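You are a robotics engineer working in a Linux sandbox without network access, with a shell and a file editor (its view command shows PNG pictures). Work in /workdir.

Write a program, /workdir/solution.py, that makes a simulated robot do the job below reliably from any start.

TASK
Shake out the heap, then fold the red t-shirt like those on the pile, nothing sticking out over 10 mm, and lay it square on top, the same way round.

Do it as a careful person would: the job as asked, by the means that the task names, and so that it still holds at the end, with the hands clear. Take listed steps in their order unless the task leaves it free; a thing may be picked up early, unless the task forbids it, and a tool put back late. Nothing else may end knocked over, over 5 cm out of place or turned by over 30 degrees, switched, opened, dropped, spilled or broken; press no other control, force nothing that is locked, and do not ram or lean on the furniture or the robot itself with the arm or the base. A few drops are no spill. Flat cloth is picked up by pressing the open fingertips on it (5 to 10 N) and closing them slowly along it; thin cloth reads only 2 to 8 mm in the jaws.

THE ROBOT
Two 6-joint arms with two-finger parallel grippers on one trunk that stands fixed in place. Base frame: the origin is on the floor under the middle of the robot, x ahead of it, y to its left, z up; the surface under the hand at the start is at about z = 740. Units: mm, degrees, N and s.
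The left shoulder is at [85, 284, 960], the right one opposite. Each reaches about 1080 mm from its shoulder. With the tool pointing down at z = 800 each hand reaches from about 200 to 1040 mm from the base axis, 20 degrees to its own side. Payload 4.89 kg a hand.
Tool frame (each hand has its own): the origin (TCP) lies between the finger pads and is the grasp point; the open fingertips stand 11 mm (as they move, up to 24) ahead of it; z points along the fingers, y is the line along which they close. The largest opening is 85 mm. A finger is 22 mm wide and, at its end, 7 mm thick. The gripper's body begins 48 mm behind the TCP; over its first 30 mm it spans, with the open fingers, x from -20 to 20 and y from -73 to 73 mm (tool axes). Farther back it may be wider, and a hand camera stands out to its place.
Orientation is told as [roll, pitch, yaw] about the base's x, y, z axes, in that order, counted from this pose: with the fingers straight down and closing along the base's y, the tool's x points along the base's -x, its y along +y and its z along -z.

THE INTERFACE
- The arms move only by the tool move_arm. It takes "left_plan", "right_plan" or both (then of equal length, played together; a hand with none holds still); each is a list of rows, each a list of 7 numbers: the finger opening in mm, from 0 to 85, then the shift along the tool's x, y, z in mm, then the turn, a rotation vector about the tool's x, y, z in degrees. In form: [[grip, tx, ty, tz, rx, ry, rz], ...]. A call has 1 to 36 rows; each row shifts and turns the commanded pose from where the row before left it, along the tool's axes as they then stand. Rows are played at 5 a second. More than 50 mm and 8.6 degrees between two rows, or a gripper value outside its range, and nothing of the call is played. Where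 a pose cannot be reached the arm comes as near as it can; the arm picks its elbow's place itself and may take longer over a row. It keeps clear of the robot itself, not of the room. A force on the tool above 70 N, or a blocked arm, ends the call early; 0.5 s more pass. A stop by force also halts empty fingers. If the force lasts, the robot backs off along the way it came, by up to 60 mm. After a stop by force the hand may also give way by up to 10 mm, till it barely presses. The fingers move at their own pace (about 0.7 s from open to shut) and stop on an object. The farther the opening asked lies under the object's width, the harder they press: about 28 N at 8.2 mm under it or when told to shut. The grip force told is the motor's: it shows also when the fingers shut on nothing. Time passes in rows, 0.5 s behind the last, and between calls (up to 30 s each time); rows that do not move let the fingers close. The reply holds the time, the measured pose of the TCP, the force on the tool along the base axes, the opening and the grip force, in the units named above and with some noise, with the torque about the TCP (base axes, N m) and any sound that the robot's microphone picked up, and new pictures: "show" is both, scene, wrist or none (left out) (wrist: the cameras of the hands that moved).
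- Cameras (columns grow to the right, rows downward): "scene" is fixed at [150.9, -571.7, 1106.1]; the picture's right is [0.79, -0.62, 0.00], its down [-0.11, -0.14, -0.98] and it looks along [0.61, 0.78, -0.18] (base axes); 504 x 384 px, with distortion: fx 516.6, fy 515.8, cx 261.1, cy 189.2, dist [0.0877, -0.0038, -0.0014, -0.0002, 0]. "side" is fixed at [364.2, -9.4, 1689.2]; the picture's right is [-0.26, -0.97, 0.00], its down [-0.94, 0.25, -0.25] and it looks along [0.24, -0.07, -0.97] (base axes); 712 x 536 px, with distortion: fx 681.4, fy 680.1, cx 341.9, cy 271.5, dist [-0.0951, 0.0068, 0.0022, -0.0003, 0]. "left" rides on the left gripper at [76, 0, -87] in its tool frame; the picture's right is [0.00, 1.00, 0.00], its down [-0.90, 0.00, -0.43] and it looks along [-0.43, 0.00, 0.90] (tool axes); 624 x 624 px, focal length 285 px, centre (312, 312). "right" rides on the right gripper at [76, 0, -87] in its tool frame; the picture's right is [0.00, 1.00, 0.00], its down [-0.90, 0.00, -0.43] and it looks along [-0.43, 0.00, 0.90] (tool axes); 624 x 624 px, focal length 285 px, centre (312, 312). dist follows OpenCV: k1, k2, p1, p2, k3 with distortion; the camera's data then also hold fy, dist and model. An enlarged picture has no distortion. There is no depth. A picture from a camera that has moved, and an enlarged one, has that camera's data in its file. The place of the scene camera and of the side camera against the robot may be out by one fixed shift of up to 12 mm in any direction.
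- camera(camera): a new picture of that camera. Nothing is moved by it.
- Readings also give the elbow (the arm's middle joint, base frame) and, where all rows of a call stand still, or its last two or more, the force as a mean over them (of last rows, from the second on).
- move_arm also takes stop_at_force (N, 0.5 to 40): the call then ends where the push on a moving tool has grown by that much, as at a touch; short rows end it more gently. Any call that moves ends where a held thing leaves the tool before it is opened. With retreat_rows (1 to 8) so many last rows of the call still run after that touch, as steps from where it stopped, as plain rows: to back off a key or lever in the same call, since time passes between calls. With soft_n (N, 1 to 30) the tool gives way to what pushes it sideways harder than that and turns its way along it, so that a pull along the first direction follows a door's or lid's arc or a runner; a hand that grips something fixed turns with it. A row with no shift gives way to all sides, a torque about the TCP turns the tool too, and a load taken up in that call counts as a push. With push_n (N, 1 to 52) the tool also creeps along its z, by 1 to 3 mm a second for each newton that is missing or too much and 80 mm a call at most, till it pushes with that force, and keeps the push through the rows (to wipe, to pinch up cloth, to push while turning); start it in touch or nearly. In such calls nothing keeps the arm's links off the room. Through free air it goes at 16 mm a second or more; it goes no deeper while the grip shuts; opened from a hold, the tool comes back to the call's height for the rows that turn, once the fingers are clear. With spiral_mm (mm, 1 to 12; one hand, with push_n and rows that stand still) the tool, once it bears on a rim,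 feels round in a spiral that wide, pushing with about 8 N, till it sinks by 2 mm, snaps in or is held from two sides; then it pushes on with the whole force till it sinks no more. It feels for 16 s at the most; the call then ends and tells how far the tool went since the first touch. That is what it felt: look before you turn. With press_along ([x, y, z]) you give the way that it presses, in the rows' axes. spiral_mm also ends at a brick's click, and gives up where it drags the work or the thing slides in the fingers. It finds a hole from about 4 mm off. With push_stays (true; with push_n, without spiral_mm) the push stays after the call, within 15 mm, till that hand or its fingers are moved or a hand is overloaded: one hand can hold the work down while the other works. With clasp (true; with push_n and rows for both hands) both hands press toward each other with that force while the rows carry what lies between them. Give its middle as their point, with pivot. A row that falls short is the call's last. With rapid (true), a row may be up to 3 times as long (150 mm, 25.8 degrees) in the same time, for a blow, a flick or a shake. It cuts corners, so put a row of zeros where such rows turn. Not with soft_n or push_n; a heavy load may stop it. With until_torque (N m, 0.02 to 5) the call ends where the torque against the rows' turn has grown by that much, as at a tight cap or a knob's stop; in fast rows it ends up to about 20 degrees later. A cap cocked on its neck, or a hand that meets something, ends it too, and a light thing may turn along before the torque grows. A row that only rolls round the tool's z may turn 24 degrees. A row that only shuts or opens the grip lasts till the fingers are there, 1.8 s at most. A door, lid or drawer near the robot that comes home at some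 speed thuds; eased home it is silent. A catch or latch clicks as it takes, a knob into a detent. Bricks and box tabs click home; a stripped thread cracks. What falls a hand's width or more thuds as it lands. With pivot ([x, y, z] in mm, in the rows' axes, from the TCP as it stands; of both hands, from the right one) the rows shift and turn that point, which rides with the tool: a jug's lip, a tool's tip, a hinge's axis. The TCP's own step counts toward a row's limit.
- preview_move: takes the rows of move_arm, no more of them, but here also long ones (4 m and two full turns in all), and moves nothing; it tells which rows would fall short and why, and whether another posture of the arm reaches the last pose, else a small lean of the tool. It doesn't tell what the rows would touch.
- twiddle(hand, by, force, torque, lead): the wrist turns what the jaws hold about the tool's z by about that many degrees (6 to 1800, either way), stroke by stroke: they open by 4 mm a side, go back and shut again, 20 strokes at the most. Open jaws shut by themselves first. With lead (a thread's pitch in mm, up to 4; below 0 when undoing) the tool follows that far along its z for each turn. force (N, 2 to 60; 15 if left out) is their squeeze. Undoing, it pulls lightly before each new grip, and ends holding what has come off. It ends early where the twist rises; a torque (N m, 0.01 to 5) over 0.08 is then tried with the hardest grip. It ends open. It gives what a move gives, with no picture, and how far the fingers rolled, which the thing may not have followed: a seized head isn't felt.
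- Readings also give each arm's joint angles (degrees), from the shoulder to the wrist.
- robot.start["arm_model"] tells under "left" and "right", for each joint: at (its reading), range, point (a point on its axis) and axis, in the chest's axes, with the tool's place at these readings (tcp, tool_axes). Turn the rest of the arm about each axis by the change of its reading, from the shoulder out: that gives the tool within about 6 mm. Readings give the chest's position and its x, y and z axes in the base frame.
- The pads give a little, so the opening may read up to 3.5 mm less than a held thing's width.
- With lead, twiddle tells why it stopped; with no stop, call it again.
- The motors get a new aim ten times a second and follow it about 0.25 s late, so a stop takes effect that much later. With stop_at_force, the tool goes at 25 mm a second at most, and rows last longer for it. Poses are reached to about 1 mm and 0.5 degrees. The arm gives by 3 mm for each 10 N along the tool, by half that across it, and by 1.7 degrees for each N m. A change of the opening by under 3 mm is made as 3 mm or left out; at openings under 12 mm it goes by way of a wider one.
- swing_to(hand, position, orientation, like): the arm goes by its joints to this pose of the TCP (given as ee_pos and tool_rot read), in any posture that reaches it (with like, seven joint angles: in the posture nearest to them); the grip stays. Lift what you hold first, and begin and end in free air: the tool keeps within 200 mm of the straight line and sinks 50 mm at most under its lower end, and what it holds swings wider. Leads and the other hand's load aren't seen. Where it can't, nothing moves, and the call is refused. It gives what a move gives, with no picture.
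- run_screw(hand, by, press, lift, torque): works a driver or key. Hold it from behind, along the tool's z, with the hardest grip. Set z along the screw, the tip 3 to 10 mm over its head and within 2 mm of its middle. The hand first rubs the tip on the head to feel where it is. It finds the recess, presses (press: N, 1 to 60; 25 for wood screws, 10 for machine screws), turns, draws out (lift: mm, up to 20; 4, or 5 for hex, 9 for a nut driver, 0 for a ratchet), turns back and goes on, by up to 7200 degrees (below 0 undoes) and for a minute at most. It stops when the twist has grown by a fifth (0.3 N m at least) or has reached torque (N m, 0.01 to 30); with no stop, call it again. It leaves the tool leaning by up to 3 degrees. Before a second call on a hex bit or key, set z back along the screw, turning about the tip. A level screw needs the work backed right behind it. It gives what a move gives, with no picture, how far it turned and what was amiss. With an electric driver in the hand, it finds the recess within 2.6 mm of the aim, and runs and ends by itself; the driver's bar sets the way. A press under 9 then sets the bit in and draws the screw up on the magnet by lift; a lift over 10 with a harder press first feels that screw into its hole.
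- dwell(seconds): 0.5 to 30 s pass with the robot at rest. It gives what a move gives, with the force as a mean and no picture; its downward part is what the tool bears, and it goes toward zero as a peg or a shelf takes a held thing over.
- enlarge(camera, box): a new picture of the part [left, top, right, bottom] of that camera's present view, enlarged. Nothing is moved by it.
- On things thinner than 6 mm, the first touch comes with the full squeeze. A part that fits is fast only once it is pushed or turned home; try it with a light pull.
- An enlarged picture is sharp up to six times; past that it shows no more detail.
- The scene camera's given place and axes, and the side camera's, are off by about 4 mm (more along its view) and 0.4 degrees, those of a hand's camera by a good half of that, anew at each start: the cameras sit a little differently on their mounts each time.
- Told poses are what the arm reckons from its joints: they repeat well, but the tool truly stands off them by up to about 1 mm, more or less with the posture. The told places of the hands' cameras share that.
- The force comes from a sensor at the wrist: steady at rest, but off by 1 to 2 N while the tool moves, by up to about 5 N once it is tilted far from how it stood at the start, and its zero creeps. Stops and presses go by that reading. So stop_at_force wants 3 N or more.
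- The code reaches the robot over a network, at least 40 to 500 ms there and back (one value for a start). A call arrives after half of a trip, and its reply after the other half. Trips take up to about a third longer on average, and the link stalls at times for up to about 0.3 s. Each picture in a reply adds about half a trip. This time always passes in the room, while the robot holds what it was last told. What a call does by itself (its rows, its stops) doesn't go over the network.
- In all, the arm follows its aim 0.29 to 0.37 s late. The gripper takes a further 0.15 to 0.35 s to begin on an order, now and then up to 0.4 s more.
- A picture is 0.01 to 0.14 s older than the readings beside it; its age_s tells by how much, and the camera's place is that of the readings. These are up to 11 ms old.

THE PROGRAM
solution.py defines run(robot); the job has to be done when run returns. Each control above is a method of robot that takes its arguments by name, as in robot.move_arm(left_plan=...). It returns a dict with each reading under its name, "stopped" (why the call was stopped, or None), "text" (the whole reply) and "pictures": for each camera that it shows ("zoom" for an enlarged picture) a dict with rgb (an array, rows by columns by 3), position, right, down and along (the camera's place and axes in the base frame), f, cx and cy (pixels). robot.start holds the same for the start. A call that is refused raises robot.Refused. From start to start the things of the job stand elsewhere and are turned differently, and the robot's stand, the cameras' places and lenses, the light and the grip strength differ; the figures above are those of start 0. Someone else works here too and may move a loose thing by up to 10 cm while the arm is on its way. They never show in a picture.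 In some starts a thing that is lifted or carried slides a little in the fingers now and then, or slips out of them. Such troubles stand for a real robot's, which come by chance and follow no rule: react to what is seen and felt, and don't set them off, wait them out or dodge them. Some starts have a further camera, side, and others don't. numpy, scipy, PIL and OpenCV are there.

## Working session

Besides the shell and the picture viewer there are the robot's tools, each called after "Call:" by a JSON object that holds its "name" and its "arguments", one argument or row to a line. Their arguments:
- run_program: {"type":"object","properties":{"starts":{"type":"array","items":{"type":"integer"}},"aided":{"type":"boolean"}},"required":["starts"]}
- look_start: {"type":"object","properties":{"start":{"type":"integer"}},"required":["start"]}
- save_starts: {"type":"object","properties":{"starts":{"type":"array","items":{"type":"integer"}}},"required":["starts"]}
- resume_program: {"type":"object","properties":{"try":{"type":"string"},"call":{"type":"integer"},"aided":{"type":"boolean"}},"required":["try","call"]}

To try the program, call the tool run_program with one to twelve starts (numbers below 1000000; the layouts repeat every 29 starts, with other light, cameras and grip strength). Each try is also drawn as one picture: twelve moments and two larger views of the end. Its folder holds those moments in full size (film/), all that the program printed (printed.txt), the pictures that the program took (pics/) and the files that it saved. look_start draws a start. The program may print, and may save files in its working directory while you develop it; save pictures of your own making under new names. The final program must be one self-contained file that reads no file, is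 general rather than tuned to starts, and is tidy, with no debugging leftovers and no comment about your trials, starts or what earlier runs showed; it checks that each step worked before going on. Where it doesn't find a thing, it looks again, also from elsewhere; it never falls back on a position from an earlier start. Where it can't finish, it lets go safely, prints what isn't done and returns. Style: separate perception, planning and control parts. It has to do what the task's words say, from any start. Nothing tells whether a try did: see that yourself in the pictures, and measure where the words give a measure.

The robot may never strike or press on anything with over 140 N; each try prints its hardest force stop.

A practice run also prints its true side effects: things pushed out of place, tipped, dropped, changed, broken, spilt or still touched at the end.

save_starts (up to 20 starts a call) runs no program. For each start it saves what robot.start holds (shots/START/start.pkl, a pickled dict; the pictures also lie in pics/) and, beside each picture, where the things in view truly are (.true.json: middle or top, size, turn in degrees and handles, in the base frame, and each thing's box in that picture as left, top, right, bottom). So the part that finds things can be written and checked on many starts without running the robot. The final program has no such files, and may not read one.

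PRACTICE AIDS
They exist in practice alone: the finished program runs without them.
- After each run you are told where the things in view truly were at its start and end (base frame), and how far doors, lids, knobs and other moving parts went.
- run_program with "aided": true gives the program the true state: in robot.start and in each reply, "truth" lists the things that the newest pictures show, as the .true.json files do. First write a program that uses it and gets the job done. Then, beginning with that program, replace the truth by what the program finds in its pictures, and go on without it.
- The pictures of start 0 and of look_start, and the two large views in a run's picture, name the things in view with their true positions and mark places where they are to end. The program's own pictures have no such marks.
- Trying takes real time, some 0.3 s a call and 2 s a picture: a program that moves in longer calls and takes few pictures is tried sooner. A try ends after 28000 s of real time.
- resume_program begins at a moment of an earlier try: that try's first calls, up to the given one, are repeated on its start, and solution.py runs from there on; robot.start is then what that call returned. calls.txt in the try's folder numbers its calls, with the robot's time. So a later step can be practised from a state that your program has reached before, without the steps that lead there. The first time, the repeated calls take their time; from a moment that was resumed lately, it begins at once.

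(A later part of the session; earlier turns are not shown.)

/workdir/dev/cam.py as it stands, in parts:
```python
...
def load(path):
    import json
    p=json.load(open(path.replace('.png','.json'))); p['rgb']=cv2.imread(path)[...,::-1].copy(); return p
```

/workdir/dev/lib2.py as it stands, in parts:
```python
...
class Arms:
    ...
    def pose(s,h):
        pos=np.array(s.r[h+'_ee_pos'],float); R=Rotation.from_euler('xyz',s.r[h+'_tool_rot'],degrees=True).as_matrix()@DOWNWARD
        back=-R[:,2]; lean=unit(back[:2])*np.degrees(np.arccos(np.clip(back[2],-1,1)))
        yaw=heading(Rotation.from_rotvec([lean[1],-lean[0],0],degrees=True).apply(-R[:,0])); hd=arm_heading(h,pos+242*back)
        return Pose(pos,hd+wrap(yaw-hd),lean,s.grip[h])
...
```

View /workdir/dev/a.png

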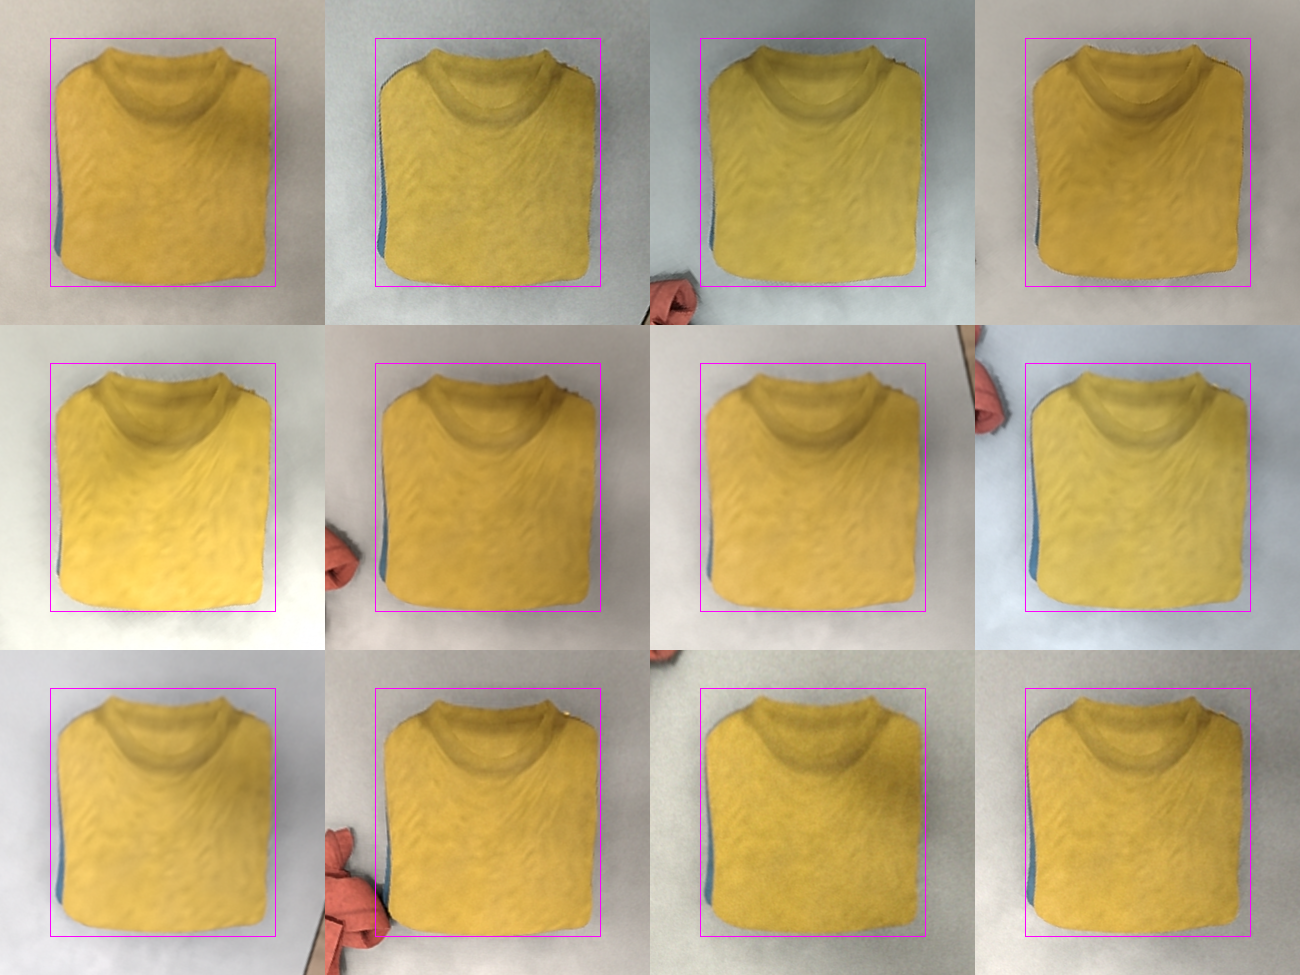

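```bash
mkdir -p /workdir/src; cd /workdir/src; cat > a_geometry.py <<'EOF'
"""Shake out a crumpled t-shirt, fold it like those on the pile and lay it on top.

The shirt is shaken and spread until it lies flat on its face.  Its sides are folded in, its
collar is folded over to the hem, and both hands lay the packet on the pile.  The hand cameras
check every step; a step that went wrong is mended or the shirt is shaken out anew.

Parts: geometry, arm model, perception, planning, control, task.  Units: mm, degrees, N.
"""
import itertools
from dataclasses import dataclass, replace

import cv2
import numpy as np
from scipy import ndimage
from scipy.spatial import cKDTree
from scipy.spatial.transform import Rotation

# ======================================================================================
# Geometry
# ======================================================================================

HANDS = ("left", "right")
SIDE = {"left": 1, "right": -1}
UP = np.array([0.0, 0.0, 1.0])
TABLE = 740.0


def toward(angle):
    return np.array([np.cos(np.radians(angle)), np.sin(np.radians(angle))])


def heading(vector):
    return float(np.degrees(np.arctan2(vector[1], vector[0])))


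def length(vector):
    return float(np.linalg.norm(vector))


def unit(vector):
    return np.asarray(vector, float) / max(length(vector), 1e-9)


def wrap(angle, period=360.0):
    return (angle + period / 2) % period - period / 2


def at(xy, z):
    return np.array([xy[0], xy[1], z], float)


def other(hand):
    return HANDS[1 - HANDS.index(hand)]


@dataclass(frozen=True)
class Frame:
    """Axes on the table: u along the angle, v to the left of it."""
    origin: np.ndarray
    angle: float

    @property
    def u(self):
        return toward(self.angle)

    @property
    def v(self):
        return toward(self.angle + 90)

    def world(self, points):
        return self.origin + np.asarray(points, float) @ np.array([self.u, self.v])

    def local(self, points):
        return (np.asarray(points, float) - self.origin) @ np.array([self.u, self.v]).T


def trace(polygon, spacing, smooth=1.0):
    """Evenly spaced points round a polygon, anticlockwise, and their outward normals."""
    polygon = np.asarray(polygon, float)
    if cv2.contourArea(polygon.astype("f4"), True) < 0:
        polygon = polygon[::-1]
    closed = np.vstack([polygon, polygon[:1]])
    run = np.r_[0, np.cumsum(np.linalg.norm(np.diff(closed, axis=0), axis=1))]
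    marks = np.linspace(0, run[-1], max(8, int(run[-1] / spacing)), endpoint=False)
    points = np.stack([np.interp(marks, run, closed[:, k]) for k in (0, 1)], axis=1)
    tangents = ndimage.gaussian_filter1d(points, smooth, axis=0, order=1, mode="wrap")
    tangents /= np.maximum(np.linalg.norm(tangents, axis=1, keepdims=True), 1e-9)
    return points, np.stack([tangents[:, 1], -tangents[:, 0]], axis=1)


def mirrored(half):
    return np.array(list(half) + [(u, -v) for u, v in reversed(half) if v], float)


# The cut of the t-shirt: u runs from the tips of the collar to the hem, v across.
COLLAR, SHOULDER, SLEEVE, HEM = (0, 49), (18, 88), (102, 230), (378, 138)
PATTERN = mirrored([(16, 0), (13, 27), COLLAR, (11, 66), (32, 121), (44, 142), (78, 198), SLEEVE,
                    (174, 181), (163, 141), (270, 137), HEM])


def on_side(landmark, side):
    return np.array([landmark[0], side * landmark[1]], float)


# ======================================================================================
# Arm model
# ======================================================================================

POINTING_DOWN = np.diag([-1.0, 1.0, -1.0])
FINGERTIP = 24.0
ARM_BASE = {hand: np.array([60.0, 420.0 * SIDE[hand], 960.0]) for hand in HANDS}
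UPPER_ARM, FOREARM, WRIST_OFFSET, WRIST_LINK, TOOL_LENGTH = 425.0, 392.0, 134.0, 100.0, 266.0


@dataclass(frozen=True)
class Pose:
    """A hand: place of its shut fingertips, turn about the vertical, lean of the wrist, opening.

    At yaw 0 the fingers close along y.  The lean is a level vector, in degrees, toward the wrist.
    """
    tip: np.ndarray
    yaw: float = 0.0
    lean: np.ndarray = (0.0, 0.0)
    grip: float = 0.0

    def axes(self):
        tilt = cv2.Rodrigues(np.radians([-self.lean[1], self.lean[0], 0.0]))[0]
        turn = cv2.Rodrigues(np.radians([0.0, 0.0, self.yaw]))[0]
        return tilt @ turn @ POINTING_DOWN

    def tcp(self):
        return self.tip - FINGERTIP * self.axes()[:, 2]

    def but(self, **changes):
        return replace(self, **changes)

    def shifted(self, shift):
        return replace(self, tip=self.tip + shift)

    def blend(self, goal, part):
        def mix(a, b):
            return np.asarray(a, float) * (1 - part) + np.asarray(b, float) * part
        return Pose(mix(self.tip, goal.tip), float(mix(self.yaw, goal.yaw)),
                    mix(self.lean, goal.lean), goal.grip)


def arm_heading(hand, wrist):
    ray = wrist[:2] - ARM_BASE[hand][:2]
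    return heading(ray) + SIDE[hand] * np.degrees(np.arcsin(min(1.0, WRIST_OFFSET / length(ray))))


class Posture:
    """The elbow-up posture of one arm at a pose, and what it has to spare."""

    def __init__(self, hand, pose):
        axes, base, tip = pose.axes(), ARM_BASE[hand], pose.tip
        along = axes[:, 2]
        wrist = tip - TOOL_LENGTH * along
        bearing = arm_heading(hand, wrist)
        ahead, left = at(toward(bearing), 0), at(toward(bearing + 90), 0)
        link = unit([along[1] * left[2] - along[2] * left[1], along[2] * left[0] - along[0] * left[2],
                     along[0] * left[1] - along[1] * left[0]])
        joint = wrist - WRIST_LINK * link
        out, up = (joint - base) @ ahead, joint[2] - base[2]
        span = np.hypot(out, up)
        cosine = (UPPER_ARM ** 2 + span ** 2 - FOREARM ** 2) / (2 * UPPER_ARM * span)
        rise = np.arctan2(up, out) + np.arccos(np.clip(cosine, -1, 1))
        elbow = base + UPPER_ARM * (np.cos(rise) * ahead + np.sin(rise) * UP)
        forearm_end = joint + 127 * SIDE[hand] * left
        knuckles = (22 + pose.grip / 3) * axes[:, 1]
        self.reach = UPPER_ARM + FOREARM - span
        self.from_trunk = min(length((wrist - base)[:2]) - 280, wrist[0] - 130, tip[0] - 215)
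        self.twist = 175 - abs(pose.yaw - bearing)
        self.links = [(tip - 10 * along, tip - 72 * along, 16),
                      (tip - 85 * along - knuckles, tip - 85 * along + knuckles, 20),
                      (tip - 110 * along, wrist - 20 * along, 42),
                      (tip + axes @ [76, 0, -111], tip + axes @ [40, 0, -134], 28),
                      (wrist, joint - 15 * link, 42), (joint, forearm_end, 42), (forearm_end, elbow, 42)]
        self.above_table = min(min(a[2], b[2]) - radius for a, b, radius in self.links[1:]) - TABLE

    def balls(self):
        parts = np.linspace(0, 1, 9)[:, None]
        return (np.vstack([a + parts * (b - a) for a, b, _ in self.links]),
                np.repeat([radius for _, _, radius in self.links], len(parts)))

    def gap(self, neighbour):
        (p, r), (q, s) = self.balls(), neighbour.balls()
        return float((np.linalg.norm(p[:, None] - q[None], axis=2) - r[:, None] - s[None]).min())


def within_reach(hand, pose, level_fingers=False, spare=12.0):
    """The same fingertip place, leaning just enough more for the arm to get there.

    With level_fingers the hand leans about the line of its jaws if that will do.
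    """
    def slack(candidate):
        posture = Posture(hand, candidate)
        return min(posture.reach, posture.from_trunk) - spare

    if slack(pose) >= 0:
        return pose
    home = unit(ARM_BASE[hand][:2] - pose.tip[:2]) * (1 if Posture(hand, pose).reach < spare else -1)
    lean = np.asarray(pose.lean, float)
    goals = [58 * home]
    if level_fingers:
        across = toward(pose.yaw)
        goals.insert(0, lean + across * (42 * np.sign(across @ home) - lean @ across))
    for goal in goals:
        limit = pose.but(lean=goal)
        if slack(limit) >= 0:
            low, high = 0.0, 1.0
            for _ in range(7):
                middle = (low + high) / 2
                low, high = (low, middle) if slack(pose.blend(limit, middle)) >= 0 else (middle, high)
            return pose.blend(limit, high)
    return limit
EOF
cat > b_perception.py <<'EOF'


# ======================================================================================
# Perception
# ======================================================================================

class Grid:
    """Cells over the table; rows run along x, columns along y."""

    def __init__(self, low, high, step):
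        self.low, self.step = np.asarray(low, float), step
        axes = [np.arange(a, b, step) for a, b in zip(low, high)]
        self.xy = np.stack(np.meshgrid(*axes, indexing="ij"), axis=-1)

    def sample(self, values, points, outside=0.0):
        cells = (np.asarray(points, float) - self.low) / self.step
        return ndimage.map_coordinates(values.astype("f4"), np.moveaxis(cells, -1, 0), order=1, cval=outside)

    def border(self, mask):
        contours = cv2.findContours(mask.astype("u1"), cv2.RETR_EXTERNAL, cv2.CHAIN_APPROX_NONE)[0]
        return self.low + self.step * max(contours, key=cv2.contourArea)[:, 0, ::-1]

    def fill(self, polygon):
        mask = np.zeros(self.xy.shape[:2], "u1")
        cells = (np.asarray(polygon) - self.low) / self.step
        return cv2.fillPoly(mask, [np.round(cells[:, ::-1]).astype("i4")], 1) > 0

    def depth(self, mask):
        """Distance to the edge of a mask: positive inside, negative outside."""
        inside = cv2.distanceTransform(mask.astype("u1"), cv2.DIST_L2, 5)
        outside = cv2.distanceTransform((~mask).astype("u1"), cv2.DIST_L2, 5)
        return self.step * np.where(mask, inside - 0.5, 0.5 - outside)


WORKSPACE = Grid((160, -800), (1320, 760), 4.0)


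class Photo:
    """A hand camera's picture, balanced so that the table is white."""

    def __init__(self, picture, neighbour=None):
        self.place = np.asarray(picture["position"], float)
        self.axes = np.array([picture[key] for key in ("right", "down", "along")], float)
        self.focal, self.centre = picture["f"], np.array([picture["cx"], picture["cy"]], float)
        self.rgb = np.asarray(picture["rgb"], "f4")
        self.clear = np.zeros(self.rgb.shape[:2], "u1")
        self.clear[2:332, 2:-2] = self.clear[332:470, 230:395] = 1
        for centre, radius in zip(*neighbour.balls()) if neighbour else ():
            pixel, distance = self.project(centre)
            if distance > radius and np.abs(pixel).max() < 3000:
                size = int(self.focal * (radius + 12) * length(centre - self.place) / distance ** 2)
                cv2.circle(self.clear, tuple(int(c) for c in pixel), size, 0, -1)
        self.rgb = self.rgb / self.table_colour()

    def project(self, points):
        local = (points - self.place) @ self.axes.T
        return self.centre + self.focal * local[..., :2] / np.maximum(local[..., 2:], 1.0), local[..., 2]

    def rectify(self, grid, z):
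        """The picture as if seen straight from above at height z, and where it is unhidden."""
        pixels = self.project(np.dstack([grid.xy, np.full(grid.xy.shape[:2], z)]))[0]
        pixels = np.clip(pixels, -10, 2000).astype("f4")
        return (cv2.remap(self.rgb, pixels, None, cv2.INTER_LINEAR, borderMode=cv2.BORDER_REPLICATE) + 0.01,
                cv2.remap(self.clear, pixels, None, cv2.INTER_NEAREST) > 0)

    def table_colour(self):
        colours = self.rgb[::3, ::3][self.clear[::3, ::3] > 0]
        pale = colours[colours.min(axis=1) > 0.72 * colours.max(axis=1)]
        if len(pale) < 200:
            return np.full(3, 200.0, "f4")
        brightness = pale.sum(axis=1)
        return np.median(pale[brightness >= np.median(brightness)], axis=0)


def is_red(rgb):
    red, green, blue = np.moveaxis(rgb, -1, 0)
    return (green < 0.76 * red) & (blue > 0.68 * green) & (blue < 0.8 * red) & (red > 0.2)


def blobs(mask, least):
    """The connected parts of a mask that have at least so many cells."""
    count, labels, stats, _ = cv2.connectedComponentsWithStats(mask.astype("u1"))
    return [labels == k for k in range(1, count) if stats[k, cv2.CC_STAT_AREA] >= least]


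def opened(mask, size):
    disc = cv2.getStructuringElement(cv2.MORPH_ELLIPSE, (size, size))
    return cv2.morphologyEx(mask.astype("u1"), cv2.MORPH_OPEN, disc) > 0


def grown(mask, size):
    return cv2.dilate(mask.astype("u1"), cv2.getStructuringElement(cv2.MORPH_ELLIPSE, (size, size))) > 0


def spot_shirt(photos):
    """The rough middle of the biggest bright red cloth in any of the photos, or None."""
    best, most = None, 0
    for photo in photos:
        rgb, seen = photo.rectify(WORKSPACE, TABLE + 10)
        for blob in blobs(opened(is_red(rgb) & seen, 3), 300):
            red, green, blue = np.median(rgb[blob], axis=0)
            if green < 0.63 * red and blue > 0.8 * green and red > 0.6 and blob.sum() > most:
                points = WORKSPACE.xy[blob]
                best, most = (points.min(axis=0) + points.max(axis=0)) / 2, blob.sum()
    return best


class Cloth:
    """The shirt seen from above: outline, print, and whether all of it was in view."""

    def __init__(self, photos, middle, z):
        self.grid = grid = Grid(middle - 380, middle + 380, 1.0)
        views = [photo.rectify(grid, z) for photo in photos]
        masks = [opened(is_red(rgb) & seen, 5) for rgb, seen in views]
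        near = np.linalg.norm(grid.xy - middle, axis=-1) < 150
        body = max(blobs(np.any(masks, axis=0), 1), key=lambda blob: (blob & near).sum())
        self.silhouettes = [ndimage.binary_fill_holes(mask & body) for mask in masks]
        weights = [np.clip(grid.depth(seen) / 15, 0, 1) for _, seen in views]
        depths = [np.clip(grid.depth(mask | ~seen & body), -25, 25)
                  for mask, (_, seen) in zip(self.silhouettes, views)]
        total = np.sum(weights, axis=0)
        depth = ndimage.gaussian_filter(np.sum(np.multiply(weights, depths), axis=0) / (total + 1e-3), 1.5)
        self.mask = ndimage.binary_fill_holes(max(blobs(depth > 0.01, 1), key=np.sum))
        self.outline, self.normals = trace(grid.border(self.mask), 2.0, 2.5)
        self.outline = self.outline + 0.5 * self.normals
        self.points = grid.xy[::3, ::3][self.mask[::3, ::3]]
        self.area = float(self.mask.sum())
        self.middle = (self.outline.min(axis=0) + self.outline.max(axis=0)) / 2
        self.whole = bool(grid.sample(total, self.outline + 5 * self.normals).min() > 0.5)
        pale = np.any([seen & (rgb[..., 1] > 0.7) & ~is_red(rgb) for rgb, seen in views], axis=0)
        pale = opened(pale & (grid.depth(self.mask) > 5), 5)
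        self.print = grid.xy[pale].mean(axis=0) if pale.sum() > 250 else None


class Fit:
    """The pattern laid over a shirt so that as much of both outlines as possible agrees."""

    POINTS, NORMALS = trace(PATTERN, 5.0)

    def __init__(self, cloth):
        self.cloth = cloth
        self.tree = cKDTree(np.hstack([cloth.outline, 18 * cloth.normals]))
        self.frame = max((self.refine(frame) for frame in self.guesses()), key=self.score)
        self.misfit = self.distances(self.frame)[0]

    def guesses(self):
        points, normals = self.cloth.outline[::3], self.cloth.normals[::3]
        low, cell, found = self.cloth.middle - 400, 8.0, []
        for angle in range(0, 360, 5):
            turn = Frame(np.zeros(2), angle)
            mine, theirs = np.nonzero(normals @ turn.world(self.NORMALS).T > 0.95)
            cells = np.clip((points[mine] - turn.world(self.POINTS)[theirs] - low) / cell, 0, 99).astype(int)
            votes = np.bincount(cells[:, 0] * 100 + cells[:, 1], minlength=10000).reshape(100, 100)
            votes = cv2.GaussianBlur(votes.astype("f4"), (0, 0), 0.9)
            peak = np.unravel_index(votes.argmax(), votes.shape)
            found.append((votes.max(), Frame(low + cell * (np.array(peak) + 0.5), angle)))
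        return [frame for _, frame in sorted(found, key=lambda item: -item[0])[:24]]

    def distances(self, frame):
        normals = Frame(np.zeros(2), frame.angle).world(self.NORMALS)
        return self.tree.query(np.hstack([frame.world(self.POINTS), 18 * normals]))

    def refine(self, frame):
        for scale in (20, 16, 12, 10, 8, 8, 8):
            distance, nearest = self.distances(frame)
            weight = 1 / (1 + (distance / scale) ** 2)
            points, normals = frame.world(self.POINTS), self.cloth.normals[nearest]
            arms = points - frame.origin
            rows = np.column_stack([normals, (arms[:, 0] * normals[:, 1] - arms[:, 1] * normals[:, 0]) / 200])
            errors = np.sum((self.cloth.outline[nearest] - points) * normals, axis=1)
            step = np.linalg.solve((rows.T * weight ** 2) @ rows + 0.5 * np.eye(3), (rows.T * weight ** 2) @ errors)
            frame = Frame(frame.origin + step[:2], wrap(frame.angle + np.degrees(step[2] / 200)))
        return frame

    def score(self, frame):
        agreeing = 5.0 * np.exp(-(self.distances(frame)[0] / 11) ** 2).sum()
        covered = grown(self.cloth.grid.fill(frame.world(PATTERN))[::3, ::3], 9)
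        return agreeing - 9 * (self.cloth.mask[::3, ::3] & ~covered).sum() / 50

    def agreement(self, landmark, radius=60.0, tolerance=16.0):
        """The share of the pattern's edge round a landmark that the shirt's edge follows."""
        near = np.linalg.norm(self.POINTS - landmark, axis=1) < radius
        return float(np.mean(self.misfit[near] < tolerance))


@dataclass(frozen=True)
class Pile:
    """The top shirt of the pile: a frame at its middle with u toward the collar, its size and top."""
    frame: Frame
    length: float
    width: float
    top: float

    def corners(self, margin=0.0):
        half = np.array([self.length, self.width]) / 2 + margin
        return self.frame.world(half * [(1, 1), (-1, 1), (-1, -1), (1, -1)])


def hue_mask(rgb, hue):
    hsv = cv2.cvtColor(rgb, cv2.COLOR_RGB2HSV)
    return (np.abs(wrap(hsv[..., 0] - hue)) < 11) & (hsv[..., 1] > 0.33) & (hsv[..., 2] > 0.25)


def spot_pile(photos):
    """Middle and hue of a one-coloured, squarish patch of a folded shirt's size on bare table."""
    best, most = None, 0.0
    for photo in photos:
        rgb, seen = photo.rectify(WORKSPACE, TABLE + 28)
        bare = rgb.min(axis=-1) > 0.8 * rgb.max(axis=-1)
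        for hue in range(30, 340, 6):
            for blob in blobs(opened(hue_mask(rgb, hue) & seen, 3), 1200):
                middle, sides, _ = cv2.minAreaRect(WORKSPACE.border(blob).astype("f4"))
                ring = grown(blob, 15) & ~grown(blob, 7)
                filled = blob.sum() * WORKSPACE.step ** 2 / (sides[0] * sides[1])
                if min(sides) > 140 and max(sides) < 250 and filled > 0.8 and seen[grown(blob, 5)].all():
                    score = filled * (bare & seen)[ring].mean()
                    if score > max(most, 0.35):
                        colour = np.median(rgb[blob], axis=0).reshape(1, 1, 3)
                        best, most = (np.array(middle), cv2.cvtColor(colour, cv2.COLOR_RGB2HSV)[0, 0, 0]), score
    return best


def square_up(outline, normals, angle):
    """The angle near the given one that makes most of an outline parallel to the axes."""
    for _ in range(4):
        off = wrap(np.degrees(np.arctan2(normals[:, 1], normals[:, 0])) - angle, 90)
        angle += np.average(off, weights=np.exp(-(off / 12) ** 2) + 1e-6)
    local = Frame(np.zeros(2), angle).local(outline)
    low, high = local.min(axis=0), local.max(axis=0)
    return Frame(Frame(np.zeros(2), angle).world((low + high) / 2), angle), high - low


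def find_pile(photos):
    """Measure the pile in photos from two places; None if it isn't wholly seen in two."""
    spotted = spot_pile(photos)
    if spotted is None:
        return None
    middle, hue = spotted
    grid = Grid(middle - 190, middle + 190, 1.5)

    def silhouette(photo, z):
        rgb, seen = photo.rectify(grid, z)
        parts = blobs(opened(hue_mask(rgb, hue), 5), 8000)
        mask = ndimage.binary_fill_holes(max(parts, key=np.sum)) if parts else None
        return (mask, rgb) if parts and seen[grown(mask, 7)].all() else None

    photos = [photo for photo in photos if silhouette(photo, TABLE + 28)]
    if len(photos) < 2:
        return None
    heights = TABLE + np.array([16.0, 40.0])
    centres = np.array([[grid.xy[(silhouette(photo, z) or silhouette(photo, TABLE + 28))[0]].mean(axis=0)
                         for photo in photos] for z in heights])
    centres -= centres.mean(axis=1, keepdims=True)
    drift = centres[1] - centres[0]
    level = heights[0] - (heights[1] - heights[0]) * np.sum(centres[0] * drift) / (np.sum(drift ** 2) + 1e-6)
    level = float(np.clip(level, TABLE + 10, TABLE + 70))
    views = [view for view in (silhouette(photo, level) for photo in photos) if view]
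    if not views:
        return None
    mask = np.mean([grid.depth(mask) for mask, _ in views], axis=0) > 0
    outline, normals = trace(grid.border(mask), 2.0, 4.0)
    shade = np.log(np.mean([rgb.sum(axis=-1) for _, rgb in views], axis=0))
    start = cv2.minAreaRect(outline.astype("f4"))[2]
    frame, size = max((square_up(outline, normals, start + turn) for turn in (0, 90, 180, 270)),
                      key=lambda box: collar_evidence(grid, mask, shade, *box))
    return Pile(Frame(frame.origin, wrap(frame.angle)), size[0], size[1], level + 12)


def collar_evidence(grid, mask, shade, frame, size):
    """How much the +u end of a folded shirt looks like its collar: a dark rib and sloping shoulders."""
    end = size[0] / 2
    sweep = np.radians(np.linspace(-65, 65, 15))

    def arc(depth):
        return grid.sample(shade, frame.world(np.stack([end - depth * np.cos(sweep), 0.95 * depth * np.sin(sweep)], 1)))

    rib = max(np.mean(arc(depth + 16) - arc(depth)) for depth in range(46, 66, 3))
    depth = grid.depth(mask)
    tips = grid.sample(depth, frame.world([(end, -46), (end, 46)])).mean()
    between = grid.sample(depth, frame.world([(end, -70), (end, 0), (end, 70)])).mean()
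    return 50 * rib + tips - between


def bare_table(photos, start):
    """The cells of the workspace that any photo shows as bare table, or as the shirt on it."""
    free = np.zeros(WORKSPACE.xy.shape[:2], bool)
    distance = np.linalg.norm(WORKSPACE.xy - start, axis=-1)
    for photo in photos:
        rgb, seen = photo.rectify(WORKSPACE, TABLE)
        smooth = cv2.GaussianBlur(np.log(rgb), (0, 0), 0.8)
        slope = np.hypot(cv2.Sobel(smooth, -1, 1, 0), cv2.Sobel(smooth, -1, 0, 1)).max(axis=-1) / 8
        tint = np.abs(smooth - smooth.mean(axis=-1, keepdims=True)).max(axis=-1)
        plain = opened(seen & (tint < 0.055) & (slope < 0.022) & (smooth.mean(axis=-1) > -0.6), 7)
        for blob in blobs(plain, 1200):
            if distance[blob].min() < 260:
                free |= grown(blob, 3)
        for blob in blobs(is_red(rgb) & seen, 200):
            if distance[blob].min() < 80:
                free |= grown(ndimage.binary_fill_holes(blob), 13)
    specks = ~free & ~np.any([np.zeros_like(free)] + blobs(~free, 16), axis=0)
    return free | specks
EOF
cd ..; cat > dev/load.py <<'EOF'
import glob,json,cv2,numpy as np,sys
src=''.join(open(f).read() for f in sorted(glob.glob('/workdir/src/[a-z]_*.py')))
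import types; S=types.ModuleType('S'); sys.modules['S']=S; exec(compile(src,'S','exec'),S.__dict__)
def log(*a): print(*a)
S.log=log
def pic(path):
    p=json.load(open(path.replace('.png','.json'))); p['rgb']=cv2.imread(path)[...,::-1].copy(); return p
def photo(path):
    p=pic(path); ph=S.Photo(p)
    if 'zoom' in path:
        ph.clear[:]=1; ph.clear[ph.rgb.max(-1)<0.3]=0; ph.clear[:2]=ph.clear[-2:]=0; ph.clear[:,:2]=ph.clear[:,-2:]=0
    return ph
def truth(s):
    T={}
    for f in glob.glob(f'/workdir/shots/{s%29}/pics/*.true.json'):
        for t in json.load(open(f))['things']: T[t['name']]=t
    return T
def show(rgb): return np.ascontiguousarray(np.clip(rgb[::-1,::-1,::-1]*200,0,255).astype('u1'))
def px(grid,P):
    c=(np.asarray(P,float)-grid.low)/grid.step; n=np.array(grid.xy.shape[:2])-1; return np.round((n-c)[...,::-1]).astype('i4')
def tile(ims,cols,out,size=None):
    if size: ims=[cv2.resize(i,None,fx=size/max(i.shape),fy=size/max(i.shape),interpolation=cv2.INTER_AREA) for i in ims]
    h=max(i.shape[0] for i in ims); w=max(i.shape[1] for i in ims); rows=(len(ims)+cols-1)//cols; M=np.zeros((rows*h,cols*w,3),'u1')
    for k,im in enumerate(ims): M[k//cols*h:k//cols*h+im.shape[0],k%cols*w:k%cols*w+im.shape[1]]=im
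    cv2.imwrite(out,M)
EOF
cat > dev/t7.py <<'EOF'
import sys,time,pickle; sys.path.insert(0,'dev')
from load import *
ims=[]; out={}
for s in (0,1,2,3,4,5,6,7,9,10,12,14):
    fs=sorted(f for f in glob.glob(f'runs/010_start{s}/pics/*.png') if 'left' in f or 'right' in f)
    ph=[photo(f) for f in fs[2:6]]; t=time.time(); T=truth(s)
    c=S.spot_shirt(ph); pile=S.find_pile(ph); free=S.bare_table(ph,c); y=T['folded yellow t-shirt']
    print(s,c,T['patched red t-shirt']['centre'],pile and ((pile.frame.origin-y['centre'][:2]).round(),round(S.wrap(pile.frame.angle-y['yaw']-90),1),round(pile.length),round(pile.width),round(pile.top)),round(time.time()-t,1))
    rgb=np.zeros(S.WORKSPACE.xy.shape[:2]+(3,)); w=np.zeros(rgb.shape[:2])
    for p in ph: a,b=p.rectify(S.WORKSPACE,740); rgb+=a*b[...,None]; w+=b
    rgb/=np.maximum(w,1)[...,None]; rgb[free]*=[0.7,1,0.7]; ims.append(show(rgb)); out[s]=free
tile(ims,4,'dev/a.png')
EOF
python3 dev/t7.py
```

```text
0 [728. 116.] [722.0, 109.0, 763.0] None 1.1
1 [752. 166.] [745.0, 161.0, 763.0] None 1.1
2 [682. -42.] [677.0, -40.0, 763.0] None 1.1
3 [ 856. -232.] [847.0, -238.0, 763.0] None 1.0
4 [662.  -4.] [653.0, 1.0, 763.0] None 1.0
5 [ 684. -194.] [682.0, -199.0, 763.0] None 1.0
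6 [774. -70.] [777.0, -67.0, 763.0] None 1.0
7 [718. -64.] [717.0, -62.0, 763.0] None 1.0
9 [682. 168.] [677.0, 174.0, 763.0] None 1.1
10 [ 594. -108.] [609.0, -108.0, 763.0] None 1.0
12 [616. -84.] [606.0, -90.0, 763.0] None 1.0
14 [662. -42.] [634.0, -43.0, 763.0] None 1.1
```

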